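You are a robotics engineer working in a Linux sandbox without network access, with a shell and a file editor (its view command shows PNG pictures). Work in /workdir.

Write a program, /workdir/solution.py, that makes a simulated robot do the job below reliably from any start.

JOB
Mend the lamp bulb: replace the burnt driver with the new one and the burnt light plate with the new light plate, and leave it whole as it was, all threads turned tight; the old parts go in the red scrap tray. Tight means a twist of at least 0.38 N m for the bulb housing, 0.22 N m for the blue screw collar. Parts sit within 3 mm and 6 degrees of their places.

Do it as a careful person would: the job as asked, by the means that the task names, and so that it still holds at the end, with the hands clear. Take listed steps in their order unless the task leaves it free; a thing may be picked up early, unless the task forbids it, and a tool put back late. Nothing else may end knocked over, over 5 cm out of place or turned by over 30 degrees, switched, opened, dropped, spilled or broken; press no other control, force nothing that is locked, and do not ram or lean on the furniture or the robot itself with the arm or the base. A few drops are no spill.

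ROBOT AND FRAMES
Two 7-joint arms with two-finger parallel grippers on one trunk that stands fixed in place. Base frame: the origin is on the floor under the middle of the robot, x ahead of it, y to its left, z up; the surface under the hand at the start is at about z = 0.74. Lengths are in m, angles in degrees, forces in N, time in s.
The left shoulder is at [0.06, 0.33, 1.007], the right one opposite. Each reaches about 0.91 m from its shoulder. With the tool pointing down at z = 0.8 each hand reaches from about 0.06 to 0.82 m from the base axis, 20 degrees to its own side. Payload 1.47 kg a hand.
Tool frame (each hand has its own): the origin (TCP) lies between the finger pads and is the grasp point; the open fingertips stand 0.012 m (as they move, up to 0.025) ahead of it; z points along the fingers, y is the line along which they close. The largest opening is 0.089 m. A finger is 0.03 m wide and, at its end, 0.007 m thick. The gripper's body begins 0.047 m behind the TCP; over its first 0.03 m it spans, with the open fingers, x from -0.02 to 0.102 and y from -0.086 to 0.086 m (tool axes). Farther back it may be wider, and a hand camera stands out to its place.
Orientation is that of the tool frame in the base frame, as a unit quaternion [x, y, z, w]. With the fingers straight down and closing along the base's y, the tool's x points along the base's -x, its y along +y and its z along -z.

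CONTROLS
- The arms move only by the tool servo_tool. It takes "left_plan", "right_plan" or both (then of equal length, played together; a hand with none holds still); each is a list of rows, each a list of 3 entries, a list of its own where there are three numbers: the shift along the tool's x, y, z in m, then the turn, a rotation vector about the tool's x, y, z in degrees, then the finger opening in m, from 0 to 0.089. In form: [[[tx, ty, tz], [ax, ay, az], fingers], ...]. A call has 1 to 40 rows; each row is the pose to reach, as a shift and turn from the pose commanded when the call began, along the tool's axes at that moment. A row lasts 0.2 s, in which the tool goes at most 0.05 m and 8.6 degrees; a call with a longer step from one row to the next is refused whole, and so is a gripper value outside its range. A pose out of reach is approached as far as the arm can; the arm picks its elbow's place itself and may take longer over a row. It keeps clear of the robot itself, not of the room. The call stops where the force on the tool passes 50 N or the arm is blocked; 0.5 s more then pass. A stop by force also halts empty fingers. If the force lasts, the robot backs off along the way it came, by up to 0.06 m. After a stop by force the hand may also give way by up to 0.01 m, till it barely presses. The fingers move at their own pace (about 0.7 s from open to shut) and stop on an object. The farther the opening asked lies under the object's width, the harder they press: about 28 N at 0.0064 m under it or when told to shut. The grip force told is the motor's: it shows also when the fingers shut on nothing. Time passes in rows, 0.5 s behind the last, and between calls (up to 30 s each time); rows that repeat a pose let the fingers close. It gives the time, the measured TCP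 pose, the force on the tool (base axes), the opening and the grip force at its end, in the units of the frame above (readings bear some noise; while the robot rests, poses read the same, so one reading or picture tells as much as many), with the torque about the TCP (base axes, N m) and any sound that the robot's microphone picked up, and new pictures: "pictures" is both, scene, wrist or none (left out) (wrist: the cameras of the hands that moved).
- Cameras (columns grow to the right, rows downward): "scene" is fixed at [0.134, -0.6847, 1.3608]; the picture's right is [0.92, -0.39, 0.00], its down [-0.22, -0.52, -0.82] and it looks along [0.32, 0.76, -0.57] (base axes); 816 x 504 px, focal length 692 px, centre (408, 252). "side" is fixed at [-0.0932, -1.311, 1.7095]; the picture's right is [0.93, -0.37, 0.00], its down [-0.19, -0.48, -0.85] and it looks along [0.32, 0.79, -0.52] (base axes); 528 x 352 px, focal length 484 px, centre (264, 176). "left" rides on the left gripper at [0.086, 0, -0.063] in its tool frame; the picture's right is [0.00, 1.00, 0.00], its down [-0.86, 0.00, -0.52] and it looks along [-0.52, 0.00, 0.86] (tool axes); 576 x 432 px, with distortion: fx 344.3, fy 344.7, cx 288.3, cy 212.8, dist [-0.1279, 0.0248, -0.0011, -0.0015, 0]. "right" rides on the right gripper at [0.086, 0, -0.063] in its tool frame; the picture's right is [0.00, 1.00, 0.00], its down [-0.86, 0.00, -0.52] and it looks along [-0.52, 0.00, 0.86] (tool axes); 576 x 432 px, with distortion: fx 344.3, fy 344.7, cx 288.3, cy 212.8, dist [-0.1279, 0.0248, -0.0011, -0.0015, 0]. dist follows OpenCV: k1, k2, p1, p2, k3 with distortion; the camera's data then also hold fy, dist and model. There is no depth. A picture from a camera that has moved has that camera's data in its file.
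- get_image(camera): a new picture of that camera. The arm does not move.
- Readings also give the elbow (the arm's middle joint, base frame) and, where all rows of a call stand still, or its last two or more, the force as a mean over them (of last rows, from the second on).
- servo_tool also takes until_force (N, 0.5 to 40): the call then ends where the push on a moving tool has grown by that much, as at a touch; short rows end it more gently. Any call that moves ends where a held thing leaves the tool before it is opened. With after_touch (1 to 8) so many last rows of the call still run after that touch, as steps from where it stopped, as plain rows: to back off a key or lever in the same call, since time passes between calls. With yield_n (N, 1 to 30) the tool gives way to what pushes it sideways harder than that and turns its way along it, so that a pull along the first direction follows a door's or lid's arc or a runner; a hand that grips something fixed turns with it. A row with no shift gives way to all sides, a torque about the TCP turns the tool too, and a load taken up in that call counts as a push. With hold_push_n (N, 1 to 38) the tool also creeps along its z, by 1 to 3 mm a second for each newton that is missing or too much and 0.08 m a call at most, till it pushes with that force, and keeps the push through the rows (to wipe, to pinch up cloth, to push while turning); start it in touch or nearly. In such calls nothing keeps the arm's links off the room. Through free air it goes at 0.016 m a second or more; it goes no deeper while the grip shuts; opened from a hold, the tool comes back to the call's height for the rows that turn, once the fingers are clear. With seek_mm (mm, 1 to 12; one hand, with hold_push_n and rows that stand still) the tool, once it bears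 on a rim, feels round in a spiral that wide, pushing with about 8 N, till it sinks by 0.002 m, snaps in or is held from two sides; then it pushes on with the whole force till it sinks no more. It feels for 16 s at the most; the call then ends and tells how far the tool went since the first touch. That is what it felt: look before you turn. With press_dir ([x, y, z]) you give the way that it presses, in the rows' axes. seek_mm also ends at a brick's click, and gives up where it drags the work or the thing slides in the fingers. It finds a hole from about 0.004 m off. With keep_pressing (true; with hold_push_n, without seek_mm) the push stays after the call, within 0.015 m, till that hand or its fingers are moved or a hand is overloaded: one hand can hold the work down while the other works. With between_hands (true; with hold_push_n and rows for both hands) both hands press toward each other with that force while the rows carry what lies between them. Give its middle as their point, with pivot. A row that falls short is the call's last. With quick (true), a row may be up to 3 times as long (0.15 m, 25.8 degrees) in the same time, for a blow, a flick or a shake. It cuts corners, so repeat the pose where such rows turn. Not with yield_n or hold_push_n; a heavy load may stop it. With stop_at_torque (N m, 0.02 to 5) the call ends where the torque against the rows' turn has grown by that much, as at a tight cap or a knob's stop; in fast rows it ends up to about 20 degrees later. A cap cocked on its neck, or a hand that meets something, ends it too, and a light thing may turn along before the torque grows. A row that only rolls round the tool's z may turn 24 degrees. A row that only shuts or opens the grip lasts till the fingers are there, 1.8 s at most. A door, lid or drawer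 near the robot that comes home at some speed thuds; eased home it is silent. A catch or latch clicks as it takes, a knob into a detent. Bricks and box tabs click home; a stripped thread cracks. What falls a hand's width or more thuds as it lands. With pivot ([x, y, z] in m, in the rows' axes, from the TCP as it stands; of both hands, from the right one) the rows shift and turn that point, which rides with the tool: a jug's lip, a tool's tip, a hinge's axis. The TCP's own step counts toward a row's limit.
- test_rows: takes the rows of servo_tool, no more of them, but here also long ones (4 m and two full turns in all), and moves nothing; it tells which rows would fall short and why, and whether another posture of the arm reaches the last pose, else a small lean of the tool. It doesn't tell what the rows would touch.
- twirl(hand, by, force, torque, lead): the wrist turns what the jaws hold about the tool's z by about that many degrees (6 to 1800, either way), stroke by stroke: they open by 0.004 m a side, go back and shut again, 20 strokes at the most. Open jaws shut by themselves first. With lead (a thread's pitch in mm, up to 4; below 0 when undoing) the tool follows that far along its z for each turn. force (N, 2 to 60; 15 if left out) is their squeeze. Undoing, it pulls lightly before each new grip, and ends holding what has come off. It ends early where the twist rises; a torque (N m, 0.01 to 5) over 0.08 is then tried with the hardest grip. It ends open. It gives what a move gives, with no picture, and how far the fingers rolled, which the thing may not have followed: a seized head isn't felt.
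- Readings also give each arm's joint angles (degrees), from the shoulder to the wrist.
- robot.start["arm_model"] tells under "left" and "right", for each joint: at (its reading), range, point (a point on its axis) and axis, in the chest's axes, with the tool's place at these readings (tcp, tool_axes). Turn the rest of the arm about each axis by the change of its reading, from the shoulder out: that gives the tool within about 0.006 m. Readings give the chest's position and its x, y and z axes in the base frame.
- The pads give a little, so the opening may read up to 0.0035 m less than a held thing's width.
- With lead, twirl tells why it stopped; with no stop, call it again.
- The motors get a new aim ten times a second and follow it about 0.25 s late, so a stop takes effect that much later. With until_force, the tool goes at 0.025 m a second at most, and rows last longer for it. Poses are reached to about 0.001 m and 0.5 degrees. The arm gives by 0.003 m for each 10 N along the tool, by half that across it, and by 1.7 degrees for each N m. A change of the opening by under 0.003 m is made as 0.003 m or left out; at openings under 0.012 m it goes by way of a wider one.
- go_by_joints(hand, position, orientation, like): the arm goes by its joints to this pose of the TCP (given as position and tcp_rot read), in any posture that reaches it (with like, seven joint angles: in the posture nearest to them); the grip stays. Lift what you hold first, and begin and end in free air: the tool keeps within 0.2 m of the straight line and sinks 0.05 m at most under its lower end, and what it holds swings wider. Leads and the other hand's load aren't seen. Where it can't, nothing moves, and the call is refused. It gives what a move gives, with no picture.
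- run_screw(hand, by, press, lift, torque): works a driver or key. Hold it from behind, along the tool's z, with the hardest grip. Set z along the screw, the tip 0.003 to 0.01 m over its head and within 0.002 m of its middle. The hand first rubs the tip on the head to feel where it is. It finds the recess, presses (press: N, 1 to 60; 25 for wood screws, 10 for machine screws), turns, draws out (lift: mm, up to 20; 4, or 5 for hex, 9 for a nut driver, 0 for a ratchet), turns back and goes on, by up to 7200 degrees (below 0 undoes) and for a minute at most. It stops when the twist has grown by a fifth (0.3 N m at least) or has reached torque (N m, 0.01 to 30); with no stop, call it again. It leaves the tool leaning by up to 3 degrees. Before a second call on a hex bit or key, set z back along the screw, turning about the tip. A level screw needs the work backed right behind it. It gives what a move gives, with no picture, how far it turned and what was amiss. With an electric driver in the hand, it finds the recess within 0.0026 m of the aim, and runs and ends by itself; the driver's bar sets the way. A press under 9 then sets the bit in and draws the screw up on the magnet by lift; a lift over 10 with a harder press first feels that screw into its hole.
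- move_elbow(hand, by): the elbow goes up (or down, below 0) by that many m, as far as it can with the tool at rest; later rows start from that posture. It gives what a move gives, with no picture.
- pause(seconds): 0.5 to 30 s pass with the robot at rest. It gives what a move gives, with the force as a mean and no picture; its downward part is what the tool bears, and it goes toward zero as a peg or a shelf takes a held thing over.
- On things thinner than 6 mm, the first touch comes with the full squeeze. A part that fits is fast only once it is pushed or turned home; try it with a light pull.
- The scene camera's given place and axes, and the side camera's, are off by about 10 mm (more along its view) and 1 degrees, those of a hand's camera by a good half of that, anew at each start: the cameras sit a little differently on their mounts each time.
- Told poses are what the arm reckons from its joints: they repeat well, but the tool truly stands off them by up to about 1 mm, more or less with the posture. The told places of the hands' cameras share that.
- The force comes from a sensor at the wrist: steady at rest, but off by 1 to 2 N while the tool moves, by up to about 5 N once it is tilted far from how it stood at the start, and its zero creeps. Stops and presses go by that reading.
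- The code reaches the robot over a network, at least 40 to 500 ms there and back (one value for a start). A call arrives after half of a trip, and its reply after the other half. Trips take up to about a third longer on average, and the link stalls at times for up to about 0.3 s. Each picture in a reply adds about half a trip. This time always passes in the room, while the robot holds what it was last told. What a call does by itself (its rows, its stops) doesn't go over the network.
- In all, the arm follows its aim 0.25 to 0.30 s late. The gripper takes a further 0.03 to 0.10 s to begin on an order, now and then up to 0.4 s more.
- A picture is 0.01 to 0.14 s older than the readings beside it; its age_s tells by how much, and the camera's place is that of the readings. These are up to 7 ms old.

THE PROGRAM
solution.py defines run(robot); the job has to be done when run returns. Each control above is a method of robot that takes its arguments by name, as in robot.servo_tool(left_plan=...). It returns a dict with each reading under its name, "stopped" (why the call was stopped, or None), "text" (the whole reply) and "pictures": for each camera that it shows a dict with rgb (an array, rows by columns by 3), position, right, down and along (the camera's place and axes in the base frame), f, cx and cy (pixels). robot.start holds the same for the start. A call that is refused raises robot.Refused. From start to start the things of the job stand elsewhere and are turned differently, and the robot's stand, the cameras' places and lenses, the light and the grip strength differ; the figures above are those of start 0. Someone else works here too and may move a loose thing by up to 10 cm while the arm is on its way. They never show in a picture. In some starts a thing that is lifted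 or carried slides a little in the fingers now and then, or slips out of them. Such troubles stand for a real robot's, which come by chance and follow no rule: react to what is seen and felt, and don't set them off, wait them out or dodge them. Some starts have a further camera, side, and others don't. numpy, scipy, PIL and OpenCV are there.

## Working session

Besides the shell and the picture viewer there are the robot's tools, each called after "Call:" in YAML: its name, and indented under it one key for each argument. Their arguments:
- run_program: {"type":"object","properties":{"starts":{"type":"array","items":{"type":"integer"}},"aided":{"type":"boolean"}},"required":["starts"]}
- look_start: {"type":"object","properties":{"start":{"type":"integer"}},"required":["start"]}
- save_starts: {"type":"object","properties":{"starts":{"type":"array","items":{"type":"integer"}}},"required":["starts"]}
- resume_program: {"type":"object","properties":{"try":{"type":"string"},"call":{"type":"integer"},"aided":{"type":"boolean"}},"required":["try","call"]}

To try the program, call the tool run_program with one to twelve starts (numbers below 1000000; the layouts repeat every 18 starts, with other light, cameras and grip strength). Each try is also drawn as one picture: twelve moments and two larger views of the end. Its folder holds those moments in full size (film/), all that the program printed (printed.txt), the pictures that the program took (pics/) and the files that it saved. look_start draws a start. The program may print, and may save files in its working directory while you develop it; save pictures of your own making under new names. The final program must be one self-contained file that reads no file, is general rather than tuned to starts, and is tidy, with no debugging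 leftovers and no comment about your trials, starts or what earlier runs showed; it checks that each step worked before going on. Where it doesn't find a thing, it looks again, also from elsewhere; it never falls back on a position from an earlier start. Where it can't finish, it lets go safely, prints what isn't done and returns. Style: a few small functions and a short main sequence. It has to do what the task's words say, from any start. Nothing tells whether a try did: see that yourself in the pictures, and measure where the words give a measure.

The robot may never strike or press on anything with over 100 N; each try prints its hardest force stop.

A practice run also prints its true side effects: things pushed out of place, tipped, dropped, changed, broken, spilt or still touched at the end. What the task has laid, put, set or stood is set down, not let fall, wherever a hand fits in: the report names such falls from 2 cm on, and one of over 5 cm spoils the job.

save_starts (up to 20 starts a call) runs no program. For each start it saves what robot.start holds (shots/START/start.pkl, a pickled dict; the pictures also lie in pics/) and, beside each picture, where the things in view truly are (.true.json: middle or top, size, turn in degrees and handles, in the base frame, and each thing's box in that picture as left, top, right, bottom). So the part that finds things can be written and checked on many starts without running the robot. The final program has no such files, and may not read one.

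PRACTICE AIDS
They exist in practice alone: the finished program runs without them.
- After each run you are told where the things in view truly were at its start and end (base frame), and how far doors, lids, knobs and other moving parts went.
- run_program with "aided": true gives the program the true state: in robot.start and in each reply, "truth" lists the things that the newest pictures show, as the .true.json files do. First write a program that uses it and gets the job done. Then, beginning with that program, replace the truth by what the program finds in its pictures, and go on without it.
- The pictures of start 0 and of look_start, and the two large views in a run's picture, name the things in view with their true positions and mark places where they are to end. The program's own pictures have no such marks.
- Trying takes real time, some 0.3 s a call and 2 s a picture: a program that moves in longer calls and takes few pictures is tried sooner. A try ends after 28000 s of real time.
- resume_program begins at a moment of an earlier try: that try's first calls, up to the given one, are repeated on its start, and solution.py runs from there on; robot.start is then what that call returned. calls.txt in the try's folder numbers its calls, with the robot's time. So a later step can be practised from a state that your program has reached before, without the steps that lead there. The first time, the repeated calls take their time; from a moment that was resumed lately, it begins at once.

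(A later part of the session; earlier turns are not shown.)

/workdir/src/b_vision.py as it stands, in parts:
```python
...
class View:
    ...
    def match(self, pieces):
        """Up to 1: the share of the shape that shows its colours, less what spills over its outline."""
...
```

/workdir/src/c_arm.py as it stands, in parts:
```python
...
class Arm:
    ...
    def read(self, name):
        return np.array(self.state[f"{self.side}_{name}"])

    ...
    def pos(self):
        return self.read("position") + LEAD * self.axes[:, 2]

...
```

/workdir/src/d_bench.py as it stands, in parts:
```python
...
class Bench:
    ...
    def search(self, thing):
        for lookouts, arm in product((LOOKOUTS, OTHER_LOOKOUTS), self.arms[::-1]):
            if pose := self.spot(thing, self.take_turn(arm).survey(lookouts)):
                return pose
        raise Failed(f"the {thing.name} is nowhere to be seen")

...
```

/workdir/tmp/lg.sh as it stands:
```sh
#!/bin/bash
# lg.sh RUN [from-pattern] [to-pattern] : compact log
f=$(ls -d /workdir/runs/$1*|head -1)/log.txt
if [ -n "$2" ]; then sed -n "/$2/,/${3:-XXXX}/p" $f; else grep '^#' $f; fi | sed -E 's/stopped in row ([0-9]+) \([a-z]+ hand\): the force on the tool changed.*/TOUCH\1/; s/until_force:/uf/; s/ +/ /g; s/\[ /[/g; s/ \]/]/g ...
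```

Call:
run_program:
  starts: [4,5,15,16,17,1,2,18,24,25,26,30]
  aided: true

```text
start 4: the program ran to its end; ended at 1107 s after 676 calls; force stops 0; side effects: none; picture: runs/018_start4/film.png
truly, at the start (base frame, m): new driver middle [0.637, -0.21, 0.765], turned 44.0 degrees; new light plate middle [0.761, 0.078, 0.747], turned 148.0 degrees; bulb housing middle [0.645, 0.07, 0.798], turned -90.0 degrees; blue screw collar middle [0.645, 0.07, 0.842], turned -90.0 degrees; white diffuser middle [0.645, 0.07, 0.877], turned -90.0 degrees; bulb scrap top [0.559, 0.242, 0.744], turned -88.0 degrees; red scrap tray middle [0.559, 0.242, 0.754], turned -88.0 degrees
truly, at the end (base frame, m): new driver middle [0.645, 0.07, 0.817], turned -90.0 degrees; new light plate middle [0.644, 0.069, 0.854], turned -119.0 degrees; bulb housing middle [0.645, 0.07, 0.798], turned -90.0 degrees; blue screw collar middle [0.645, 0.07, 0.842], turned -155.0 degrees; white diffuser middle [0.505, 0.082, 0.769], turned 32.0 degrees; burnt driver middle [0.559, 0.27, 0.769], turned -30.0 degrees; burnt light plate middle [0.563, 0.214, 0.751], turned -75.0 degrees; bulb scrap top [0.558, 0.246, 0.744], turned -87.0 degrees
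the diffuser slipped out of the fingers
the burnt light plate slipped out of the fingers
the burnt driver slipped out of the fingers
the fingers came down on something beside the burnt driver
the new driver slipped out of the fingers
the new driver slipped out of the fingers
the cooling cup slipped out of the fingers
the new light plate slipped out of the fingers
the fingers did not close on the diffuser
the fingers did not close on the diffuser
the fingers did not close on the diffuser
the fingers did not close on the diffuser
the fingers did not close on the diffuser
the fingers did not close on the diffuser
the fingers did not close on the diffuser
Stopped: the diffuser keeps giving trouble.
Not done: snap on diffuser

start 5: the program ran to its end; ended at 1054 s after 566 calls; force stops 1, the hardest at 218 N; side effects: bulb dome is still touched; picture: runs/018_start5/film.png
truly, at the start (base frame, m): new driver middle [0.389, -0.235, 0.747], turned -71.0 degrees; new light plate middle [0.494, 0.057, 0.747], turned -33.0 degrees; bulb housing middle [0.445, -0.03, 0.798], turned -90.0 degrees; blue screw collar middle [0.445, -0.03, 0.842], turned -90.0 degrees; white diffuser middle [0.445, -0.03, 0.877], turned -90.0 degrees; bulb scrap top [0.486, 0.259, 0.744], turned -57.0 degrees; red scrap tray middle [0.486, 0.259, 0.754], turned -57.0 degrees; leaflet middle [0.702, -0.024, 0.873], turned -93.0 degrees
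truly, at the end (base frame, m): new driver middle [0.445, -0.03, 0.817], turned -89.0 degrees; new light plate middle [0.445, -0.029, 0.854], turned -97.0 degrees; bulb housing middle [0.445, -0.03, 0.798], turned -89.0 degrees; blue screw collar middle [0.445, -0.03, 0.842], turned -44.0 degrees; white diffuser middle [0.11, -0.039, 0.764], turned -112.0 degrees; burnt driver middle [0.47, 0.286, 0.769], turned 150.0 degrees; burnt light plate middle [0.506, 0.231, 0.751], turned -45.0 degrees; bulb scrap top [0.486, 0.259, 0.744], turned -57.0 degrees; leaflet middle [0.71, -0.021, 0.873], turned -91.0 degrees; long reflector rod middle [0.455, -0.66, 0.753], turned -89.0 degrees; folded dipole middle [0.455, -0.732, 0.76], turned -90.0 degrees; red scrap tray middle [0.486, 0.259, 0.754], turned -57.0 degrees
the burnt driver slipped out of the fingers
the burnt driver is not where it was
the burnt driver is not where it was
the new driver slipped out of the fingers
the diffuser slipped out of the fingers
the diffuser is not where it was
the diffuser is not where it was
the left hand did not get to [ 0.63 -0.11  0.9 ]
the diffuser is not where it was
the left hand did not get to [0.93 0.32 0.9 ]
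a move was refused: row 1 steps farther than a row can; nothing moved
Stopped: the diffuser keeps giving trouble.
Not done: snap on diffuser

start 15: the program ran to its end; ended at 359 s after 222 calls; force stops 0; side effects: bulb plate old was dropped, not set down; picture: runs/018_start15/film.png
truly, at the start (base frame, m): new driver middle [0.457, -0.138, 0.765], turned 78.0 degrees; new light plate middle [0.357, -0.161, 0.747], turned -146.0 degrees; bulb housing middle [0.445, -0.03, 0.798], turned -90.0 degrees; blue screw collar middle [0.445, -0.03, 0.842], turned -90.0 degrees; white diffuser middle [0.445, -0.03, 0.877], turned -90.0 degrees; bulb scrap top [0.448, 0.171, 0.744], turned -69.0 degrees; red scrap tray middle [0.448, 0.171, 0.754], turned -69.0 degrees; leaflet middle [0.706, 0.104, 0.873], turned -98.0 degrees
truly, at the end (base frame, m): new driver middle [0.457, -0.138, 0.765], turned 78.0 degrees; cooling cup middle [0.445, -0.03, 0.842], turned -90.0 degrees; new light plate middle [0.357, -0.161, 0.747], turned -146.0 degrees; bulb housing middle [0.445, -0.03, 0.798], turned -90.0 degrees; blue screw collar middle [0.279, 0.08, 0.756], turned -117.0 degrees; white diffuser middle [0.28, -0.04, 0.764], turned -90.0 degrees; burnt light plate middle [0.463, 0.044, 0.747], turned -123.0 degrees; bulb scrap top [0.448, 0.171, 0.744], turned -69.0 degrees; long reflector rod middle [0.455, -0.66, 0.753], turned -89.0 degrees; folded dipole middle [0.455, -0.732, 0.76], turned -90.0 degrees
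the burnt light plate slipped out of the fingers
the fingers came down on something beside the burnt light plate
the fingers came down on something beside the burnt light plate
the fingers came down on something beside the burnt light plate
the fingers came down on something beside the burnt light plate
the fingers came down on something beside the burnt light plate
the fingers came down on something beside the burnt light plate
Stopped: the burnt light plate keeps giving trouble.
Not done: scrap burnt light plate, take off cooling cup, scrap burnt driver, put in new driver, put in cooling cup, put in new light plate, screw on collar, snap on diffuser

start 16: the program ran to its end; ended at 717 s after 414 calls; force stops 0; side effects: none; picture: runs/018_start16/film.png
truly, at the start (base frame, m): new driver middle [0.565, -0.186, 0.765], turned 180.0 degrees; new light plate middle [0.344, -0.201, 0.747], turned -1.0 degrees; bulb housing middle [0.495, -0.08, 0.798], turned -90.0 degrees; blue screw collar middle [0.495, -0.08, 0.842], turned -90.0 degrees; white diffuser middle [0.495, -0.08, 0.877], turned -90.0 degrees; bulb scrap top [0.406, 0.173, 0.744], turned -95.0 degrees; red scrap tray middle [0.406, 0.173, 0.754], turned -95.0 degrees; leaflet middle [0.728, -0.012, 0.873], turned -85.0 degrees
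truly, at the end (base frame, m): new driver middle [0.495, -0.08, 0.817], turned -90.0 degrees; cooling cup middle [0.485, 0.038, 0.729], turned -65.0 degrees; new light plate middle [0.347, -0.206, 0.747], turned -1.0 degrees; bulb housing middle [0.495, -0.08, 0.798], turned -90.0 degrees; blue screw collar middle [0.34, -0.08, 0.756], turned -132.0 degrees; white diffuser middle [0.318, -0.181, 0.765], turned 70.0 degrees; burnt driver middle [0.409, 0.204, 0.769], turned 135.0 degrees; burnt light plate middle [0.41, 0.144, 0.751], turned -60.0 degrees; bulb scrap top [0.406, 0.173, 0.744], turned -95.0 degrees; long reflector rod middle [0.505, -0.71, 0.753], turned -89.0 degrees
the diffuser slipped out of the fingers
the burnt driver slipped out of the fingers
the new driver slipped out of the fingers
the new driver is not where it was
the cooling cup slipped out of the fingers
the cooling cup is not where it was
a move was refused: row 1 steps farther than a row can; nothing moved
a move was refused: row 1 steps farther than a row can; nothing moved
a move was refused: row 1 steps farther than a row can; nothing moved
the left hand did not get to [-0.    0.24  0.97]
the left hand did not get to [-0.    0.24  0.97]
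Stopped: the cooling cup keeps giving trouble.
Not done: put in cooling cup, put in new light plate, screw on collar, snap on diffuser

start 17: the program ran to its end; ended at 560 s after 279 calls; force stops 0; side effects: none; picture: runs/018_start17/film.png
truly, at the start (base frame, m): new driver middle [0.343, -0.203, 0.765], turned -123.0 degrees; new light plate middle [0.547, 0.031, 0.747], turned 160.0 degrees; bulb housing middle [0.495, -0.08, 0.798], turned -90.0 degrees; blue screw collar middle [0.495, -0.08, 0.842], turned -90.0 degrees; white diffuser middle [0.495, -0.08, 0.877], turned -90.0 degrees; bulb scrap top [0.47, 0.195, 0.744], turned -52.0 degrees; red scrap tray middle [0.47, 0.195, 0.754], turned -52.0 degrees; leaflet middle [0.783, -0.166, 0.873], turned -93.0 degrees
truly, at the end (base frame, m): new driver middle [0.342, -0.277, 0.749], turned -91.0 degrees; cooling cup middle [0.603, 0.053, 0.751], turned -59.0 degrees; new light plate middle [0.547, 0.031, 0.747], turned 160.0 degrees; bulb housing middle [0.495, -0.08, 0.798], turned -90.0 degrees; blue screw collar middle [0.38, 0.04, 0.756], turned -117.0 degrees; white diffuser middle [0.341, -0.079, 0.764], turned -89.0 degrees; burnt driver middle [0.453, 0.22, 0.769], turned -45.0 degrees; burnt light plate middle [0.49, 0.17, 0.751], turned -44.0 degrees; bulb scrap top [0.47, 0.195, 0.744], turned -52.0 degrees; long reflector rod middle [0.505, -0.71, 0.753], turned -89.0 degrees
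the cooling cup slipped out of the fingers
the new driver slipped out of the fingers
the fingers did not close on the new driver
the fingers did not close on the new driver
the fingers did not close on the new driver
the fingers did not close on the new driver
the fingers did not close on the new driver
the fingers did not close on the new driver
Stopped: the new driver keeps giving trouble.
Not done: put in new driver, put in cooling cup, put in new light plate, screw on collar, snap on diffuser

start 1: the program ran to its end; ended at 363 s after 219 calls; force stops 0; side effects: bulb dome on the floor; bulb plate old was dropped, not set down; picture: runs/018_start1/film.png
truly, at the start (base frame, m): new driver middle [0.467, 0.024, 0.765], turned -158.0 degrees; new light plate middle [0.669, -0.201, 0.747], turned -87.0 degrees; bulb housing middle [0.645, 0.07, 0.798], turned -90.0 degrees; blue screw collar middle [0.645, 0.07, 0.842], turned -90.0 degrees; white diffuser middle [0.645, 0.07, 0.877], turned -90.0 degrees; bulb scrap top [0.524, 0.248, 0.744], turned -112.0 degrees; red scrap tray middle [0.524, 0.248, 0.754], turned -112.0 degrees
truly, at the end (base frame, m): new driver middle [0.467, 0.024, 0.765], turned -158.0 degrees; cooling cup middle [0.645, 0.07, 0.842], turned -90.0 degrees; new light plate middle [0.669, -0.201, 0.747], turned -87.0 degrees; bulb housing middle [0.645, 0.07, 0.798], turned -90.0 degrees; blue screw collar middle [0.55, -0.053, 0.756], turned -136.0 degrees; white diffuser middle [0.965, -0.411, 0.024], turned 89.0 degrees; burnt light plate middle [0.592, 0.134, 0.749], turned -134.0 degrees; bulb scrap top [0.524, 0.248, 0.744], turned -112.0 degrees
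the diffuser slipped out of the fingers
the collar slipped out of the fingers
the burnt light plate slipped out of the fingers
the burnt light plate is not where it was
the burnt light plate is not where it was
the burnt light plate is not where it was
the burnt light plate is not where it was
the left hand did not get to [0.72 0.2  0.97]
the burnt light plate is not where it was
Stopped: the burnt light plate keeps giving trouble.
Not done: scrap burnt light plate, take off cooling cup, scrap burnt driver, put in new driver, put in cooling cup, put in new light plate, screw on collar, snap on diffuser

start 2: the program ran to its end; ended at 507 s after 322 calls; force stops 0; side effects: none; picture: runs/018_start2/film.png
truly, at the start (base frame, m): new driver middle [0.44, -0.205, 0.765], turned 116.0 degrees; new light plate middle [0.614, -0.293, 0.747], turned 22.0 degrees; bulb housing middle [0.545, -0.03, 0.798], turned -90.0 degrees; blue screw collar middle [0.545, -0.03, 0.842], turned -90.0 degrees; white diffuser middle [0.545, -0.03, 0.877], turned -90.0 degrees; bulb scrap top [0.608, 0.239, 0.744], turned -91.0 degrees; red scrap tray middle [0.608, 0.239, 0.754], turned -91.0 degrees
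truly, at the end (base frame, m): new driver middle [0.441, -0.076, 0.747], turned -179.0 degrees; cooling cup middle [0.314, 0.091, 0.751], turned -118.0 degrees; new light plate middle [0.614, -0.293, 0.747], turned 22.0 degrees; bulb housing middle [0.545, -0.03, 0.798], turned -90.0 degrees; blue screw collar middle [0.401, -0.103, 0.756], turned -124.0 degrees; white diffuser middle [0.334, 0.008, 0.769], turned -92.0 degrees; burnt driver middle [0.61, 0.267, 0.769], turned -30.0 degrees; burnt light plate middle [0.607, 0.214, 0.751], turned -45.0 degrees; bulb scrap top [0.608, 0.239, 0.744], turned -91.0 degrees; long reflector rod middle [0.555, -0.66, 0.753], turned -89.0 degrees
the diffuser slipped out of the fingers
the cooling cup slipped out of the fingers
the new driver slipped out of the fingers
the fingers came down on something beside the new driver
the fingers came down on something beside the new driver
the fingers came down on something beside the new driver
the fingers came down on something beside the new driver
the fingers came down on something beside the new driver
the fingers came down on something beside the new driver
Stopped: the new driver keeps giving trouble.
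Not done: put in new driver, put in cooling cup, put in new light plate, screw on collar, snap on diffuser

start 18: the program ran to its end; ended at 559 s after 268 calls; force stops 0; side effects: none; picture: runs/018_start18/film.png
truly, at the start (base frame, m): new driver middle [0.504, -0.166, 0.765], turned -88.0 degrees; new light plate middle [0.371, -0.225, 0.747], turned -137.0 degrees; bulb housing middle [0.445, -0.08, 0.798], turned -90.0 degrees; blue screw collar middle [0.445, -0.08, 0.842], turned -90.0 degrees; white diffuser middle [0.445, -0.08, 0.877], turned -90.0 degrees; bulb scrap top [0.334, 0.086, 0.744], turned -93.0 degrees; red scrap tray middle [0.334, 0.086, 0.754], turned -93.0 degrees; leaflet middle [0.653, -0.01, 0.873], turned -81.0 degrees
truly, at the end (base frame, m): new driver middle [0.451, -0.081, 0.828], turned -140.0 degrees; cooling cup middle [0.297, 0.173, 0.763], turned -22.0 degrees; new light plate middle [0.371, -0.225, 0.747], turned -137.0 degrees; bulb housing middle [0.445, -0.08, 0.798], turned -90.0 degrees; blue screw collar middle [0.381, -0.341, 0.756], turned -149.0 degrees; white diffuser middle [0.282, -0.099, 0.764], turned 15.0 degrees; burnt driver middle [0.331, 0.057, 0.769], turned 30.0 degrees; burnt light plate middle [0.333, 0.117, 0.751], turned 30.0 degrees; bulb scrap top [0.334, 0.086, 0.744], turned -92.0 degrees; long reflector rod middle [0.455, -0.71, 0.753], turned -89.0 degrees; folded dipole middle [0.455, -0.782, 0.76], turned -90.0 degrees
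the cooling cup slipped out of the fingers
the new driver slipped out of the fingers
the fingers came down on the new driver
the fingers came down on the new driver
the fingers came down on the new driver
the fingers came down on the new driver
the fingers came down on the new driver
the fingers came down on the new driver
Stopped: the new driver keeps giving trouble.
Not done: put in new driver, put in cooling cup, put in new light plate, screw on collar, snap on diffuser

start 24: the program ran to its end; ended at 616 s after 296 calls; force stops 0; side effects: bulb driver old was dropped, not set down; picture: runs/018_start24/film.png
truly, at the start (base frame, m): new driver middle [0.547, -0.11, 0.765], turned -117.0 degrees; new light plate middle [0.523, -0.179, 0.747], turned -50.0 degrees; bulb housing middle [0.645, 0.07, 0.798], turned -90.0 degrees; blue screw collar middle [0.645, 0.07, 0.842], turned -90.0 degrees; white diffuser middle [0.645, 0.07, 0.877], turned -90.0 degrees; bulb scrap top [0.722, 0.222, 0.744], turned -54.0 degrees; red scrap tray middle [0.722, 0.222, 0.754], turned -54.0 degrees
truly, at the end (base frame, m): new driver middle [0.547, -0.11, 0.765], turned -117.0 degrees; cooling cup middle [0.579, -0.002, 0.729], turned -93.0 degrees; new light plate middle [0.523, -0.179, 0.747], turned -50.0 degrees; bulb housing middle [0.645, 0.07, 0.798], turned -90.0 degrees; blue screw collar middle [0.541, 0.2, 0.756], turned -107.0 degrees; white diffuser middle [0.481, 0.08, 0.764], turned -59.0 degrees; burnt driver middle [0.569, 0.045, 0.747], turned -139.0 degrees; burnt light plate middle [0.739, 0.197, 0.751], turned -44.0 degrees; bulb scrap top [0.722, 0.222, 0.744], turned -54.0 degrees
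the cooling cup slipped out of the fingers
the burnt driver slipped out of the fingers
the fingers came down on something beside the burnt driver
the fingers came down on something beside the burnt driver
the fingers did not close on the burnt driver
the fingers came down on something beside the burnt driver
the fingers came down on something beside the burnt driver
the fingers came down on something beside the burnt driver
Stopped: the burnt driver keeps giving trouble.
Not done: scrap burnt driver, put in new driver, put in cooling cup, put in new light plate, screw on collar, snap on diffuser

start 25: the program ran to its end; ended at 696 s after 401 calls; force stops 0; side effects: bulb dome on the floor; picture: runs/018_start25/film.png
truly, at the start (base frame, m): new driver middle [0.642, -0.153, 0.765], turned -9.0 degrees; new light plate middle [0.478, -0.284, 0.747], turned -4.0 degrees; bulb housing middle [0.545, -0.08, 0.798], turned -90.0 degrees; blue screw collar middle [0.545, -0.08, 0.842], turned -90.0 degrees; white diffuser middle [0.545, -0.08, 0.877], turned -90.0 degrees; bulb scrap top [0.422, 0.136, 0.744], turned -111.0 degrees; red scrap tray middle [0.422, 0.136, 0.754], turned -111.0 degrees
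truly, at the end (base frame, m): new driver middle [0.545, -0.08, 0.817], turned -90.0 degrees; cooling cup middle [0.544, -0.08, 0.842], turned -33.0 degrees; new light plate middle [0.568, -0.213, 0.751], turned -86.0 degrees; bulb housing middle [0.545, -0.08, 0.798], turned -90.0 degrees; blue screw collar middle [0.38, -0.08, 0.756], turned -97.0 degrees; white diffuser middle [0.316, -0.247, 0.024], turned -162.0 degrees; burnt driver middle [0.435, 0.078, 0.762], turned 69.0 degrees; bulb scrap top [0.423, 0.136, 0.744], turned -111.0 degrees
the diffuser slipped out of the fingers
the burnt driver slipped out of the fingers
the new driver slipped out of the fingers
the new light plate slipped out of the fingers
the fingers came down on something beside the new light plate
the fingers came down on something beside the new light plate
the fingers came down on something beside the new light plate
the fingers came down on something beside the new light plate
the fingers came down on something beside the new light plate
the fingers came down on something beside the new light plate
Stopped: the new light plate keeps giving trouble.
Not done: put in new light plate, screw on collar, snap on diffuser

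start 26: the program ran to its end; ended at 466 s after 286 calls; force stops 0; side effects: bulb driver old was dropped, not set down; picture: runs/018_start26/film.png
truly, at the start (base frame, m): new driver middle [0.504, -0.033, 0.765], turned 89.0 degrees; new light plate middle [0.578, -0.236, 0.747], turned 73.0 degrees; bulb housing middle [0.595, 0.02, 0.798], turned -90.0 degrees; blue screw collar middle [0.595, 0.02, 0.842], turned -90.0 degrees; white diffuser middle [0.595, 0.02, 0.877], turned -90.0 degrees; bulb scrap top [0.611, 0.228, 0.744], turned -112.0 degrees; red scrap tray middle [0.611, 0.228, 0.754], turned -112.0 degrees
truly, at the end (base frame, m): new driver middle [0.504, -0.033, 0.765], turned 89.0 degrees; cooling cup middle [0.421, -0.1, 0.751], turned -90.0 degrees; new light plate middle [0.578, -0.236, 0.747], turned 73.0 degrees; bulb housing middle [0.595, 0.02, 0.798], turned -90.0 degrees; blue screw collar middle [0.379, 0.127, 0.756], turned -176.0 degrees; white diffuser middle [0.476, 0.03, 0.764], turned -154.0 degrees; burnt driver middle [0.665, 0.259, 0.763], turned -50.0 degrees; burnt light plate middle [0.622, 0.253, 0.751], turned -48.0 degrees; bulb scrap top [0.612, 0.228, 0.744], turned -112.0 degrees
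the diffuser slipped out of the fingers
the collar slipped out of the fingers
the burnt driver slipped out of the fingers
the burnt driver is not where it was
the burnt driver is not where it was
the burnt driver is not where it was
the fingers came down on something beside the burnt driver
the burnt driver is not where it was
the burnt driver is not where it was
Stopped: the burnt driver keeps giving trouble.
Not done: scrap burnt driver, put in new driver, put in cooling cup, put in new light plate, screw on collar, snap on diffuser

start 30: the program ran to its end; ended at 926 s after 568 calls; force stops 0; side effects: bulb dome is still touched; picture: runs/018_start30/film.png
truly, at the start (base frame, m): new driver middle [0.544, -0.133, 0.765], turned -42.0 degrees; new light plate middle [0.269, -0.012, 0.747], turned 59.0 degrees; bulb housing middle [0.445, -0.03, 0.798], turned -90.0 degrees; blue screw collar middle [0.445, -0.03, 0.842], turned -90.0 degrees; white diffuser middle [0.445, -0.03, 0.877], turned -90.0 degrees; bulb scrap top [0.392, 0.153, 0.744], turned -86.0 degrees; red scrap tray middle [0.392, 0.153, 0.754], turned -86.0 degrees; leaflet middle [0.693, 0.035, 0.873], turned -94.0 degrees
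truly, at the end (base frame, m): new driver middle [0.445, -0.029, 0.817], turned -90.0 degrees; new light plate middle [0.445, -0.029, 0.854], turned 121.0 degrees; bulb housing middle [0.445, -0.03, 0.798], turned -90.0 degrees; blue screw collar middle [0.445, -0.03, 0.842], turned -39.0 degrees; white diffuser middle [0.178, -0.245, 0.765], turned -39.0 degrees; burnt driver middle [0.39, 0.182, 0.769], turned -60.0 degrees; burnt light plate middle [0.393, 0.121, 0.751], turned -74.0 degrees; bulb scrap top [0.392, 0.153, 0.744], turned -86.0 degrees; long reflector rod middle [0.455, -0.66, 0.753], turned -89.0 degrees; folded dipole middle [0.455, -0.732, 0.76], turned -90.0 degrees; red scrap tray middle [0.392, 0.153, 0.754], turned -86.0 degrees
the diffuser slipped out of the fingers
the burnt light plate slipped out of the fingers
the cooling cup slipped out of the fingers
the burnt driver slipped out of the fingers
the burnt driver is not where it was
the new driver slipped out of the fingers
the cooling cup slipped out of the fingers
the new light plate slipped out of the fingers
the fingers came down on something beside the collar
the diffuser is not where it was
the diffuser is not where it was
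the left hand did not get to [ 0.18 -0.26  0.9 ]
a move was refused: row 1 steps farther than a row can; nothing moved
a move was refused: row 1 steps farther than a row can; nothing moved
a move was refused: row 1 steps farther than a row can; nothing moved
a move was refused: row 1 steps farther than a row can; nothing moved
Stopped: the diffuser keeps giving trouble.
Not done: snap on diffuser
```

```bash
cd /workdir && cat > tmp/drops.py <<'E'
import re,glob,sys,numpy as np
NM={'diffuser':'white diffuser','collar':'blue screw collar'}
for f in sorted(glob.glob('runs/%s_start*/log.txt'%sys.argv[1])):
    L=open(f).read().split('\n'); bulb=None
    for i,l in enumerate(L):
        if l.startswith('# bulb'): bulb=np.array(re.findall(r'-?\d+\.\d*',l)[:2],float)
        m=re.match(r'# RETRY the (.*) slipped',l)
        if m:
            th=m.group(1); inj=any(x.startswith('# DROP') for x in L[i-3:i])
            j=max(k for k in range(i) if re.match(r'\d+ [LR] ',L[k])); pos=np.array(re.search(r'\[([^]]*)\]',L[j]).group(1).split(),float)
            e=next((k for k in range(i,len(L)) if L[k].startswith('# spot')),len(L))
            t=[x for x in L[:e] if x.strip().startswith('T '+NM.get(th,th))][-1]
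            c=np.array(re.search(r'c\[([^]]*)\]',t).group(1).split(','),float)
            print(f.split('/')[1][4:],'inj' if inj else 'NATURAL',th,'hand z%.2f d%.2f'%(pos[2],np.linalg.norm(pos[:2]-bulb)),'-> went %.2f'%np.linalg.norm(c[:2]-pos[:2]),'d%.3f'%np.linalg.norm(c[:2]-bulb),t[t.index('tilt'):],'|',re.sub(r'\s+',' ',L[e+1])[5:90] if L[e+1].startswith('#    at') else 'not seen', c[:2])
E
python3 tmp/drops.py 018 | sed 's/Pose(at=array//' | sort -k3,4 | cut -c1-210
```

```text
start16 inj burnt driver hand z0.93 d0.15 -> went 0.08 d0.088 tilt 90 z[0.74, 0.758] | ([0.5151, 0.0079, 0.74 ]), yaw=109.5, tip=90, roll=90, score=np.float64( [0.513 0.008]
start24 inj burnt driver hand z0.93 d0.00 -> went 0.08 d0.080 tilt 90 z[0.74, 0.754] | ([0.5685, 0.0447, 0.74 ]), yaw=309.0, tip=90, roll=180, score=np.float64 [0.569 0.044]
start25 inj burnt driver hand z0.84 d0.23 -> went 0.04 d0.192 tilt 61 z[0.744, 0.781] | ([0.4336, 0.078 , 0.744 ]), yaw=339.0, tip=90, roll=0, score=np.float64( [0.435 0.078]
start26 inj burnt driver hand z0.93 d0.18 -> went 0.09 d0.249 tilt 121 z[0.744, 0.782] | ([0.3376, 0.2143, 0.74 ]), yaw=84.0, tip=90, roll=0, score=np.float64(0. [0.665 0.259]
start30 inj burnt driver hand z0.93 d0.15 -> went 0.07 d0.086 tilt 90 z[0.74, 0.754] | ([ 0.4345, -0.1971, 0.74 ]), yaw=292.5, tip=90, roll=180, score=np.float [0.457 0.056]
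start4 inj burnt driver hand z0.93 d0.07 -> went 0.09 d0.099 tilt 90 z[0.74, 0.754] | ([0.5485, 0.0789, 0.74 ]), yaw=198.0, tip=90, roll=180, score=np.float64 [0.547 0.08 ]
start5 inj burnt driver hand z0.93 d0.21 -> went 0.05 d0.173 tilt 90 z[0.74, 0.758] | ([0.4231, 0.1442, 0.74 ]), yaw=-15.0, tip=90, roll=90, score=np.float64( [0.424 0.143]
start1 inj burnt light plate hand z0.93 d0.13 -> went 0.05 d0.083 tilt 162 z[0.733, 0.765] | ([0.5841, 0.1266, 0.74 ]), yaw=0.0, tip=0, roll=0, score=np.float64(1.0) [0.592 0.134]
start15 inj burnt light plate hand z0.93 d0.14 -> went 0.06 d0.076 tilt 0 z[0.74, 0.754] | ([0.4613, 0.044 , 0.74 ]), yaw=0.0, tip=0, roll=0, score=np.float64(1.0) [0.463 0.044]
start30 inj burnt light plate hand z0.81 d0.16 -> went 0.00 d0.160 tilt 0 z[0.744, 0.758] | ([0.3939, 0.1218, 0.744 ]), yaw=0.0, tip=0, roll=0, score=np.float64(0.9 [0.393 0.121]
start4 inj burnt light plate hand z0.81 d0.17 -> went 0.01 d0.164 tilt 0 z[0.744, 0.758] | ([0.5635, 0.212 , 0.744 ]), yaw=0.0, tip=0, roll=0, score=np.float64(0.9 [0.563 0.212]
start1 inj collar hand z0.80 d0.17 -> went 0.01 d0.154 tilt 0 z[0.74, 0.773] | ([ 0.5493, -0.054 , 0.74 ]), yaw=0.0, tip=0, roll=0, score=np.float64(0. [ 0.55  -0.053]
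start26 inj collar hand z0.93 d0.04 -> went 0.20 d0.241 tilt 180 z[0.74, 0.773] | ([0.3777, 0.1287, 0.74 ]), yaw=0.0, tip=0, roll=0, score=np.float64(0.63 [0.379 0.127]
start16 inj cooling cup hand z0.93 d0.14 -> went 0.07 d0.105 tilt 180 z[0.717, 0.74] | ([ 0.2424, -0.0961, 0.74 ]), yaw=0.0, tip=0, roll=0, score=np.float64(0. [0.473 0.024]
start17 inj cooling cup hand z0.93 d0.20 -> went 0.03 d0.172 tilt 0 z[0.74, 0.763] | ([0.602, 0.052, 0.74 ]), yaw=0.0, tip=0, roll=0, score=np.float64(0.8834 [0.603 0.053]
start18 inj cooling cup hand z0.93 d0.32 -> went 0.03 d0.291 tilt 126 z[0.729, 0.797] | ([0.3021, 0.1781, 0.74 ]), yaw=0.0, tip=0, roll=0, score=np.float64(0.60 [0.297 0.173]
start2 inj cooling cup hand z0.93 d0.17 -> went 0.11 d0.260 tilt 0 z[0.74, 0.763] | ([0.3135, 0.0898, 0.74 ]), yaw=0.0, tip=0, roll=0, score=np.float64(0.87 [0.314 0.091]
start24 inj cooling cup hand z0.93 d0.21 -> went 0.02 d0.233 tilt 180 z[0.717, 0.74] | ([0.8485, 0.2399, 0.74 ]), yaw=0.0, tip=0, roll=0, score=np.float64(0.61 [ 0.444 -0.049]
start30 inj cooling cup hand z0.90 d0.21 -> went 0.01 d0.223 tilt 0 z[0.74, 0.763] | ([ 0.316, -0.211, 0.74 ]), yaw=0.0, tip=0, roll=0, score=np.float64(0.94 [ 0.316 -0.21 ]
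start30 inj cooling cup hand z0.93 d0.27 -> went 0.06 d0.213 tilt 0 z[0.74, 0.763] | ([ 0.3259, -0.2046, 0.74 ]), yaw=0.0, tip=0, roll=0, score=np.float64(0. [ 0.326 -0.205]
start4 inj cooling cup hand z0.90 d0.17 -> went 0.01 d0.170 tilt 0 z[0.74, 0.763] | ([ 0.5347, -0.0591, 0.74 ]), yaw=0.0, tip=0, roll=0, score=np.float64(0. [ 0.534 -0.059]
start1 inj diffuser hand z0.93 d0.13 -> went 0.55 d0.578 tilt 180 z[0.0, 0.048] | ([ 0.7778, -0.1872, 0.74 ]), yaw=0.0, tip=0, roll=0, score=np.float64(0. [ 0.965 -0.411]
start16 inj diffuser hand z0.93 d0.16 -> went 0.10 d0.206 tilt 174 z[0.737, 0.793] | ([ 0.3159, -0.1931, 0.74 ]), yaw=0.0, tip=0, roll=0, score=np.float64(0. [ 0.318 -0.181]
start2 inj diffuser hand z0.80 d0.17 -> went 0.05 d0.213 tilt 90 z[0.738, 0.801] | ([0.3328, 0.0055, 0.74 ]), yaw=0.0, tip=0, roll=0, score=np.float64(0.81 [0.334 0.008]
start25 inj diffuser hand z0.80 d0.17 -> went 0.18 d0.285 tilt 0 z[0.0, 0.048] | ([0.7036, 0.393 , 0.74 ]), yaw=0.0, tip=0, roll=0, score=np.float64(0.45 [ 0.316 -0.247]
start26 inj diffuser hand z0.93 d0.12 -> went 0.01 d0.119 tilt 180 z[0.74, 0.788] | ([0.474 , 0.0254, 0.74 ]), yaw=0.0, tip=0, roll=0, score=np.float64(0.81 [0.476 0.03 ]
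start30 inj diffuser hand z0.93 d0.12 -> went 0.23 d0.349 tilt 114 z[0.721, 0.81] | ([0.2034, 0.446 , 0.74 ]), yaw=0.0, tip=0, roll=0, score=np.float64(0.63 [ 0.177 -0.251]
start4 inj diffuser hand z0.93 d0.17 -> went 0.09 d0.114 tilt 90 z[0.734, 0.803] | ([0.5538, 0.1323, 0.74 ]), yaw=0.0, tip=0, roll=0, score=np.float64(0.82 [0.55  0.132]
start5 inj diffuser hand z0.93 d0.02 -> went 0.31 d0.333 tilt 180 z[0.74, 0.788] | ([ 0.6099, -0.1974, 0.74 ]), yaw=0.0, tip=0, roll=0, score=np.float64(0. [ 0.112 -0.04 ]
start16 inj new driver hand z0.93 d0.04 -> went 0.10 d0.085 tilt 90 z[0.74, 0.754] | ([ 0.559 , -0.1257, 0.74 ]), yaw=66.0, tip=0, roll=0, score=np.float64(0 [ 0.572 -0.118]
start17 inj new driver hand z0.93 d0.00 -> went 0.25 d0.249 tilt 90 z[0.74, 0.758] | not seen [ 0.342 -0.277]
start18 inj new driver hand z0.93 d0.00 -> went 0.01 d0.008 tilt 33 z[0.801, 0.856] | not seen [ 0.451 -0.081]
start2 inj new driver hand z0.93 d0.13 -> went 0.07 d0.113 tilt 90 z[0.74, 0.754] | ([ 0.4399, -0.0776, 0.74 ]), yaw=268.5, tip=90, roll=0, score=np.float64 [ 0.441 -0.076]
start25 inj new driver hand z0.93 d0.19 -> went 0.20 d0.221 tilt 90 z[0.74, 0.754] | ([ 0.3305, -0.1287, 0.74 ]), yaw=19.5, tip=90, roll=180, score=np.float6 [ 0.332 -0.134]
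start30 inj new driver hand z0.93 d0.14 -> went 0.03 d0.163 tilt 90 z[0.74, 0.754] | ([ 0.5446, -0.1591, 0.74 ]), yaw=150.75, tip=90, roll=0, score=np.float6 [ 0.545 -0.16 ]
start4 NATURAL new driver hand z0.93 d0.28 -> went 0.00 d0.279 tilt 0 z[0.74, 0.79] | ([ 0.4619, -0.1394, 0.74 ]), yaw=252.0, tip=0, roll=0, score=np.float64( [ 0.461 -0.14 ]
start4 inj new driver hand z0.93 d0.28 -> went 0.16 d0.235 tilt 90 z[0.74, 0.754] | ([0.4147, 0.0129, 0.74 ]), yaw=90.0, tip=90, roll=180, score=np.float64( [0.417 0.015]
start5 inj new driver hand z0.93 d0.23 -> went 0.03 d0.207 tilt 90 z[0.74, 0.758] | ([ 0.392 , -0.2296, 0.74 ]), yaw=84.0, tip=90, roll=90, score=np.float64 [ 0.392 -0.229]
start25 inj new light plate hand z0.93 d0.21 -> went 0.11 d0.143 tilt 26 z[0.736, 0.777] | ([ 0.5739, -0.2213, 0.74 ]), yaw=0.0, tip=0, roll=0, score=np.float64(0. [ 0.567 -0.22 ]
start30 inj new light plate hand z0.90 d0.18 -> went 0.00 d0.181 tilt 0 z[0.74, 0.754] | ([ 0.2668, -0.0153, 0.74 ]), yaw=0.0, tip=0, roll=0, score=np.float64(0. [ 0.266 -0.015]
start4 inj new light plate hand z0.93 d0.05 -> went 0.14 d0.181 tilt 0 z[0.74, 0.754] | ([ 0.7829, -0.0479, 0.74 ]), yaw=0.0, tip=0, roll=0, score=np.float64(0. [ 0.782 -0.049]
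```

```bash
cd /workdir && for s in 2 25; do W=170 tmp/lg.sh 018_start$s '^# park' '^# spot' | head -24; echo; done; W=170 tmp/lg.sh 018_start4 'stand up' 'XX' | awk '/step put_in cooling/{exit} {print}' | tail -n +1 | awk '/^# stand up/{n++} n>=2' | head -120
```

```text
# park [.38 -.02 .74] 152.5638 .0654 .0300 
34 L t63 n6 [.3798 -.0207 .9307] y-254.8 l.0 F[.0,.0,-.3] T[.02,.01,-.02] o.0562 g25 
 T white diffuser c[.38,-.02,.926] yaw -75.0 tilt 1 z[.901,.95]
35 image left
36 L t64 n4 [.3789 -.0217 .8049] y-254.8 l-.1 F[.1,-.2,.0] T[.03,.01,-.01] o.0768 g0 heard: thud
 T white diffuser c[.334,.009,.769] yaw -92.0 tilt 90 z[.739,.799]
# DROP diffuser [.3789 -.0217 .8049] 
# RETRY the diffuser slipped out of the fingers 
# ==== step take_off diffuser @04:31
37 L t65 n2 [.3795 -.0212 .8041] y-254.8 l-.1 F[.2,.1,-.3] T[.0,.02,-.01] o.0809 g0 
 T white diffuser c[.334,.008,.769] yaw -92.0 tilt 90 z[.738,.801]
38 L t67 n5 [.3797 -.0207 .9301] y-254.8 l-.1 F[.0,-.1,-.3] T[.03,.0,-.01] o.0813 g0 
39 L t68 n2 [.3797 -.0207 .93] y-254.8 l-.1 F[.1,.0,-.3] T[.03,.01,-.01] o.0889 g0 
40 image left
41 image scene
 T burnt light plate c[.545,-.03,.854] yaw -90.0 tilt 0 z[.847,.861]
42 L t72 n14 [.3323 .0328 .9948] y12.1 l.1 F[.1,.1,-.2] T[.01,.01,-.01] o.0889 g0 
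43 image left
44 L t75 n8 [.3325 .032 .994] y-227.6 l.1 F[.1,.1,-.2] T[-.01,.01,-.02] o.0889 g0 
45 image left
46 L t77 n8 [.332 .0319 .9948] y-107.7 l-.1 F[.0,.1,-.1] T[.01,.0,-.02] o.0889 g0 
47 image left
# spot diffuser ([.3323 .004] 0 0 0 .8500 2.4400) ([.3314 .0048] 0 0 0 .8600 2.4300) ([.3394 .0083] 0 0 0 .8400 2.2900) 
# park [.4 -.1 .74] 156.6667 .0650 .0230 

# park [.38 -.08 .74] 157.0013 .0653 .0300 
34 R t68 n16 [.38 -.0796 .9295] y-165.2 l.2 F[.0,-.3,-.1] T[.05,.01,-.01] o.0564 g24 
 T white diffuser c[.382,-.079,.925] yaw 15.0 tilt 0 z[.9,.949]
35 image right
36 R t70 n5 [.3799 -.0797 .8045] y-164.9 l-.1 F[-.1,-.3,.3] T[.06,-.03,.0] o.0769 g0 
 T white diffuser c[.22,-.227,.551] yaw -2.0 tilt 44 z[.507,.595]
# DROP diffuser [.3799 -.0797 .8045] 
# RETRY the diffuser slipped out of the fingers 
# ==== step take_off diffuser @04:32
37 R t71 n2 [.3799 -.0797 .8046] y-164.9 l-.1 F[-.1,-.4,.3] T[.07,-.03,-.01] o.0809 g0 heard: thud
 T white diffuser c[.318,-.246,.026] yaw -163.0 tilt 1 z[.001,.051]
38 R t73 n5 [.3801 -.0799 .9301] y-164.9 l-.0 F[-.3,.1,.1] T[-.02,-.03,.01] o.0809 g0 
 T white diffuser c[.316,-.247,.024] yaw -162.0 tilt 0 z[.0,.048]
39 R t75 n2 [.3802 -.0802 .93] y-164.9 l-.0 F[-.1,.0,.2] T[.0,-.02,.01] o.0887 g0 
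40 image right
41 image scene
 T burnt light plate c[.545,-.08,.854] yaw -90.0 tilt 0 z[.847,.861]
42 R t79 n14 [.3321 -.118 .9943] y-262.0 l.2 F[-.1,-.1,.2] T[.0,-.02,.0] o.0887 g0 
43 image right
44 R t81 n8 [.3325 -.1177 .9944] y-141.9 l.1 F[-.4,-.1,.0] T[.02,-.06,.01] o.0887 g0 
45 image right
46 R t84 n8 [.3326 -.118 .9947] y-21.9 l-.1 F[.2,-.2,.4] T[.03,.03,.0] o.0887 g0 
47 image right
# spot diffuser ([.7036 .393] 0 0 0 .4500 .4500) 

# stand up .0115 
180 L t303 n2 [.4744 .1186 .9947] y33.2 l.1 F[-.2,-.2,-.6] T[.03,-.03,-.01] o.0884 g0 
181 image left
182 L t305 n7 [.4746 .1182 .9948] y-207.1 l-.0 F[.0,.0,-.5] T[.0,.0,.0] o.0884 g0 
183 image left
184 L t307 n8 [.4748 .1182 .9951] y-87.0 l-.0 F[-.2,.0,-.5] T[.0,-.03,.0] o.0884 g0 
185 image left
186 L t311 n18 [.511 .1 .9634] y-214.6 l-.0 F[-.4,-.1,-.4] T[.01,-.05,.0] o.0884 g0 
187 L t316 n18 [.5474 .0808 .9302] y17.9 l-.1 F[.0,.0,-.4] T[.0,.0,.0] o.0884 g0 
188 L t317 n4 [.5469 .0806 .834] y17.9 l-.1 F[-.1,-.1,-.6] T[.02,-.02,.0] o.0884 g0 
189 image left
# spot burnt driver ([.5475 .0798] 18 90 180 .7000 2.3800) ([.5462 .0798] 198 90 180 .7600 2.3400) ([.5482 .0798] 18 90 180 .7500 2.3200) 
# at Pose(at=array([.5477,.0803,.74]),yaw=18.0,tip=90,roll=180,score=np.float64(.59917517919114)) 
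190 L t328 n5 [.524 .0727 .8294] y18.0 l25.1 F[.1,.1,-1.3] T[.0,-.06,.01] o.0884 g0 
191 L t330 n2 [.5241 .0726 .8294] y18.0 l25.1 F[.2,.2,-1.2] T[-.02,-.05,.0] o.0441 g0 
192 L t332 n8 [.5245 .0727 .7978] y18.2 l25.2 F[.3,.1,-1.1] T[-.01,-.01,.01] o.0437 g0 uf4
193 L t334 n7 [.5244 .0724 .7699] y18.2 l25.2 F[.2,.3,-1.2] T[-.04,-.03,.0] o.0437 g0 uf4
194 L t335 n2 [.5245 .0724 .7699] y18.0 l25.1 F[.3,.3,-1.3] T[-.04,-.03,.0] o.0181 g28 
# park [.46 -.14 .74] 124.6001 .0572 .0248 
195 L t336 n5 [.5267 .074 .9283] y17.9 l19.7 F[-.1,.2,-1.2] T[-.03,-.04,-.01] o.0181 g28 
 T burnt driver c[.547,.081,.903] yaw -72.0 tilt 95 z[.894,.912]
196 L t339 n10 [.4603 -.1399 .9308] y74.9 l-.2 F[.0,.3,-.7] T[-.06,.0,.0] o.0181 g28 
 T burnt driver c[.463,-.128,.9] yaw -15.0 tilt 115 z[.883,.917]
197 image left
198 L t342 n10 [.4659 -.1181 .8248] y74.8 l-65.2 F[1.9,2.2,-3.3] T[-.6,.24,-.15] o.0181 g28 
 T burnt driver c[.459,-.14,.801] yaw -15.0 tilt 180 z[.775,.826]
199 L t344 n11 [.4658 -.1178 .8038] y74.8 l-65.2 F[1.9,2.1,-3.3] T[-.59,.25,-.14] o.0181 g28 uf3
 T burnt driver c[.459,-.14,.779] yaw -15.0 tilt 180 z[.754,.804]
200 L t347 n11 [.4654 -.118 .7893] y74.9 l-65.1 F[2.1,2.2,-3.0] T[-.62,.25,-.17] o.0181 g28 uf3 TOUCH10
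 T burnt driver c[.459,-.14,.765] yaw -15.0 tilt 180 z[.74,.79]
# set down burnt driver -.0002 
201 L t348 n2 [.4654 -.118 .7893] y74.9 l-65.1 F[2.1,2.0,-3.4] T[-.62,.27,-.18] o.0481 g0 
202 L t350 n8 [.462 -.1324 .9288] y75.3 l-19.7 F[.6,.4,-.8] T[-.11,.08,-.01] o.0481 g0 
# pick burnt driver (.0300 525 0) 
203 L t353 n11 [.4004 -.0699 .9949] y10.6 l-.1 F[.3,.4,-.6] T[-.06,.02,.0] o.0481 g0 
204 L t354 n2 [.4007 -.07 .9949] y10.6 l-.1 F[.0,.0,-.7] T[.0,.0,.0] o.0888 g0 
205 image left
206 L t356 n8 [.3999 -.0695 .9954] y-229.5 l-.0 F[.2,.0,-.6] T[.0,.03,.0] o.0888 g0 
207 image left
208 L t359 n8 [.3999 -.069 .995] y-110.0 l-.0 F[.1,-.1,-.9] T[.01,.02,.0] o.0888 g0 
209 image left
210 L t360 n4 [.4606 -.1396 .929] y-105.0 l.0 F[.4,.2,-.4] T[-.05,.05,-.01] o.0888 g0 
211 L t362 n4 [.4598 -.1397 .8351] y-105.1 l.1 F[.3,.1,-1.0] T[-.02,.05,.0] o.0888 g0 
212 image left
# spot burnt driver ([.4583 -.1402] 72 0 0 .8400 2.3200) ([.4583 -.1402] 69 0 0 .8500 2.3000) ([.4583 -.1402] 255 0 0 .8400 2.1900) 
# at Pose(at=array([.4586,-.1405,.74]),yaw=73.5,tip=0,roll=0,score=np.float64(.7402494489855392)) 
213 L t373 n2 [.4586 -.1408 .8611] y-106.3 l.0 F[.1,-.1,-.5] T[.01,.02,.0] o.0888 g0 
214 L t375 n2 [.4585 -.1406 .8611] y-106.3 l.1 F[.1,.1,-.6] T[-.02,.01,.0] o.0441 g0 
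215 L t377 n8 [.4587 -.1407 .8307] y-106.6 l-.2 F[.0,-.2,-.6] T[.02,.0,.01] o.0441 g0 uf4
216 L t379 n8 [.4584 -.1403 .801] y-106.6 l-.2 F[.0,.2,-.8] T[-.03,-.01,.0] o.0441 g0 uf4
217 L t380 n2 [.4586 -.1401 .8011] y-106.6 l-.2 F[-.1,-.1,-.8] T[.03,.0,.0] o.0181 g28 
 T burnt driver c[.458,-.14,.765] yaw -17.0 tilt 180 z[.74,.79]
218 L t381 n2 [.4586 -.1401 .8011] y-106.6 l-.2 F[-.1,.0,-.8] T[.0,-.02,.0] o.0389 g0 
219 L t383 n6 [.4583 -.1406 .801] y-196.4 l.2 F[-.2,.0,-.5] T[-.01,-.02,.0] o.0389 g0 
220 L t384 n2 [.4587 -.1399 .8004] y-196.4 l.2 F[-.1,.1,-.7] T[-.02,-.02,.0] o.0141 g25 
 T burnt driver c[.458,-.14,.765] yaw -16.0 tilt 179 z[.74,.79]
# offset [.0001 .0001 -.0006] 
221 L t385 n5 [.459 -.1397 .9306] y-196.4 l-.0 F[-.1,-.1,-.9] T[.0,-.02,.0] o.0141 g25 
 T burnt driver c[.458,-.14,.895] yaw -16.0 tilt 179 z[.87,.92]
222 L t388 n12 [.5602 .2714 .9302] y-210.1 l.1 F[.1,-.1,-.8] T[.02,.01,.0] o.0141 g25 
 T burnt driver c[.56,.271,.894] yaw -30.0 tilt 180 z[.869,.919]
223 image left
 T burnt driver c[.559,.271,.894] yaw -30.0 tilt 180 z[.869,.919]
# spot scrap tray ([.5599 .2457] 93 0 0 .9400 .9400) ([.5599 .2457] 93 0 0 .9400 .9400) ([.5599 .2457] 273 0 0 .9400 .9400) 
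# at Pose(at=array([.5599,.2467,.74]),yaw=93.0,tip=0,roll=0,score=np.float64(.9413507804248328)) 
224 L t390 n4 [.5584 .2702 .8392] y-210.1 l.1 F[.0,.1,-.8] T[-.03,.01,.01] o.0141 g25 
 T burnt driver c[.558,.27,.803] yaw -30.0 tilt 179 z[.778,.828]
225 L t393 n11 [.5592 .271 .8178] y-210.1 l.1 F[.1,.2,-.7] T[-.05,.01,.0] o.0141 g25 uf3
 T burnt driver c[.559,.27,.782] yaw -30.0 tilt 179 z[.757,.807]
226 L t395 n11 [.5595 .2708 .8051] y-210.1 l.1 F[.1,.1,-.3] T[-.02,.01,.01] o.0141 g25 uf3 TOUCH9
 T burnt driver c[.559,.27,.769] yaw -30.0 tilt 179 z[.744,.794]
# set down burnt driver .0007 
227 L t396 n2 [.5592 .2705 .8049] y-210.1 l.1 F[.0,.0,-.7] T[-.01,-.01,.01] o.0441 g0 
 T burnt driver c[.559,.27,.769] yaw -30.0 tilt 180 z[.744,.794]
228 L t398 n5 [.5586 .271 .9301] y-210.1 l-.1 F[.0,.2,-.6] T[-.03,.01,.0] o.0441 g0 
229 L t399 n2 [.5587 .2707 .93] y-210.1 l-.0 F[.0,.0,-.7] T[-.02,.0,.0] o.0888 g0 
230 image left
# spot scrap tray ([.5597 .2457] 93 0 0 .9500 .9500) ([.5597 .2457] 93 0 0 .9500 .9500) ([.5597 .2457] 273 0 0 .9500 .9500) 
# at Pose(at=array([.5597,.2467,.74]),yaw=93.0,tip=0,roll=0,score=np.float64(.9504325390802854)) 
# ==== step put_in new driver @04:47
# pick new driver (-.0904 393.7500 0) 
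231 L t401 n6 [.5082 .2765 1.1003] y-210.0 l.3 F[.0,.0,-.7] T[.0,.01,.0] o.0888 g0 
232 L t404 n10 [.2889 .5596 1.0988] y-254.9 l-.2 F[.0,-.3,-.5] T[.03,.0,.0] o.0888 g0 
233 L t404 move_elbow n0 [.2892 .5594 1.0988] y-254.9 l-.1 F[.0,-.1,-.6] T[.0,.0,.0] o.0888 g0 by:.2000 left hand out of reach,approached as far as the arm can: row 1
234 R t407 n12 [.5473 -.2258 .9955] y-47.9 l-.1 F[-.4,.4,-.2] T[-.06,-.06,-.02] o.0888 g0 
235 image right
236 R t410 n8 [.5475 -.2263 .9958] y-167.8 l-.1 F[.0,.4,-.1] T[-.07,.0,.0] o.0888 g0 
237 image right
238 R t412 n8 [.5476 -.2263 .9959] y71.8 l.1 F[-.1,.4,-.3] T[-.07,-.02,-.02] o.0888 g0 
239 image right
240 R t414 n8 [.6336 -.2083 .9303] y-236.3 l.1 F[.0,.2,-.2] T[-.03,-.02,.0] o.0888 g0 
241 R t416 n4 [.634 -.2082 .8349] y-236.5 l.1 F[-.1,.5,.1] T[-.07,-.02,-.01] o.0888 g0 
242 image right
# spot new driver ([.6364 -.2098] 135 0 0 .7100 2.2000) ([.6361 -.2098] 135 0 0 .6800 2.2000) ([.6364 -.2098] 132 0 0 .7100 2.2000) 
# at Pose(at=array([.6364,-.2093,.74]),yaw=132.75,tip=0,roll=0,score=np.float64(.7309208051696965)) 
# shift right (.0300 132.7500 0) 
243 R t418 n3 [.6371 -.2087 .8615] y-226.9 l.0 F[-.3,.4,-.3] T[-.06,-.05,.0] o.0888 g0 
244 R t420 n2 [.6368 -.2092 .8618] y-227.4 l-.1 F[-.2,.3,.0] T[-.05,-.04,-.01] o.0443 g0 
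245 R t422 n8 [.6363 -.2087 .8319] y-227.4 l-.1 F[-.1,.3,.0] T[-.06,-.02,-.01] o.0443 g0 uf4
246 R t424 n8 [.6359 -.2092 .8001] y-227.4 l-.0 F[.0,.1,.0] T[-.02,.0,.0] o.0443 g0 uf4
247 R t425 n2 [.636 -.2092 .8004] y-226.9 l-.0 F[-.1,.0,.4] T[-.04,.0,.0] o.0181 g28 
 T new driver c[.636,-.21,.765] yaw 43.0 tilt 0 z[.74,.79]
# park [.46 -.14 .74] 154.5923 .0572 .0300 
248 R t427 n5 [.6368 -.2088 .9309] y-227.3 l.1 F[-.3,.5,-.2] T[-.07,-.06,-.01] o.0181 g28 
 T new driver c[.637,-.21,.896] yaw 43.0 tilt 0 z[.871,.921]
249 R t430 n9 [.4598 -.1401 .9298] y-180.2 l-.1 F[-.1,.3,.0] T[-.04,-.04,-.01] o.0340 g0 heard: thud
 T new driver c[.417,.015,.747] yaw 178.0 tilt 90 z[.74,.754]
# DROP new driver [.4598 -.1401 .9298] 
# RETRY the new driver slipped out of the fingers 
# ==== step put_in new driver @04:48
250 R t431 n2 [.4598 -.1401 .9298] y-179.7 l-.1 F[-.2,.3,-.1] T[-.05,-.05,-.01] o.0380 g0 
251 R t432 n2 [.4598 -.1401 .9298] y-180.1 l-.1 F[-.2,.2,-.2] T[-.04,-.03,-.01] o.0884 g0 
252 image right
253 image scene
254 R t435 n14 [.4006 -.1687 .9953] y85.4 l.1 F[-.2,.4,-.4] T[-.08,-.05,-.01] o.0888 g0 
255 image right
256 R t437 n8 [.4001 -.1686 .9953] y-154.2 l.1 F[-.3,.3,-.1] T[-.04,-.06,-.02] o.0888 g0 
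257 image right
258 R t440 n8 [.4 -.1692 .9951] y-34.6 l-.2 F[-.1,.3,-.2] T[-.05,-.02,-.01] o.0884 g0 
259 image right
```

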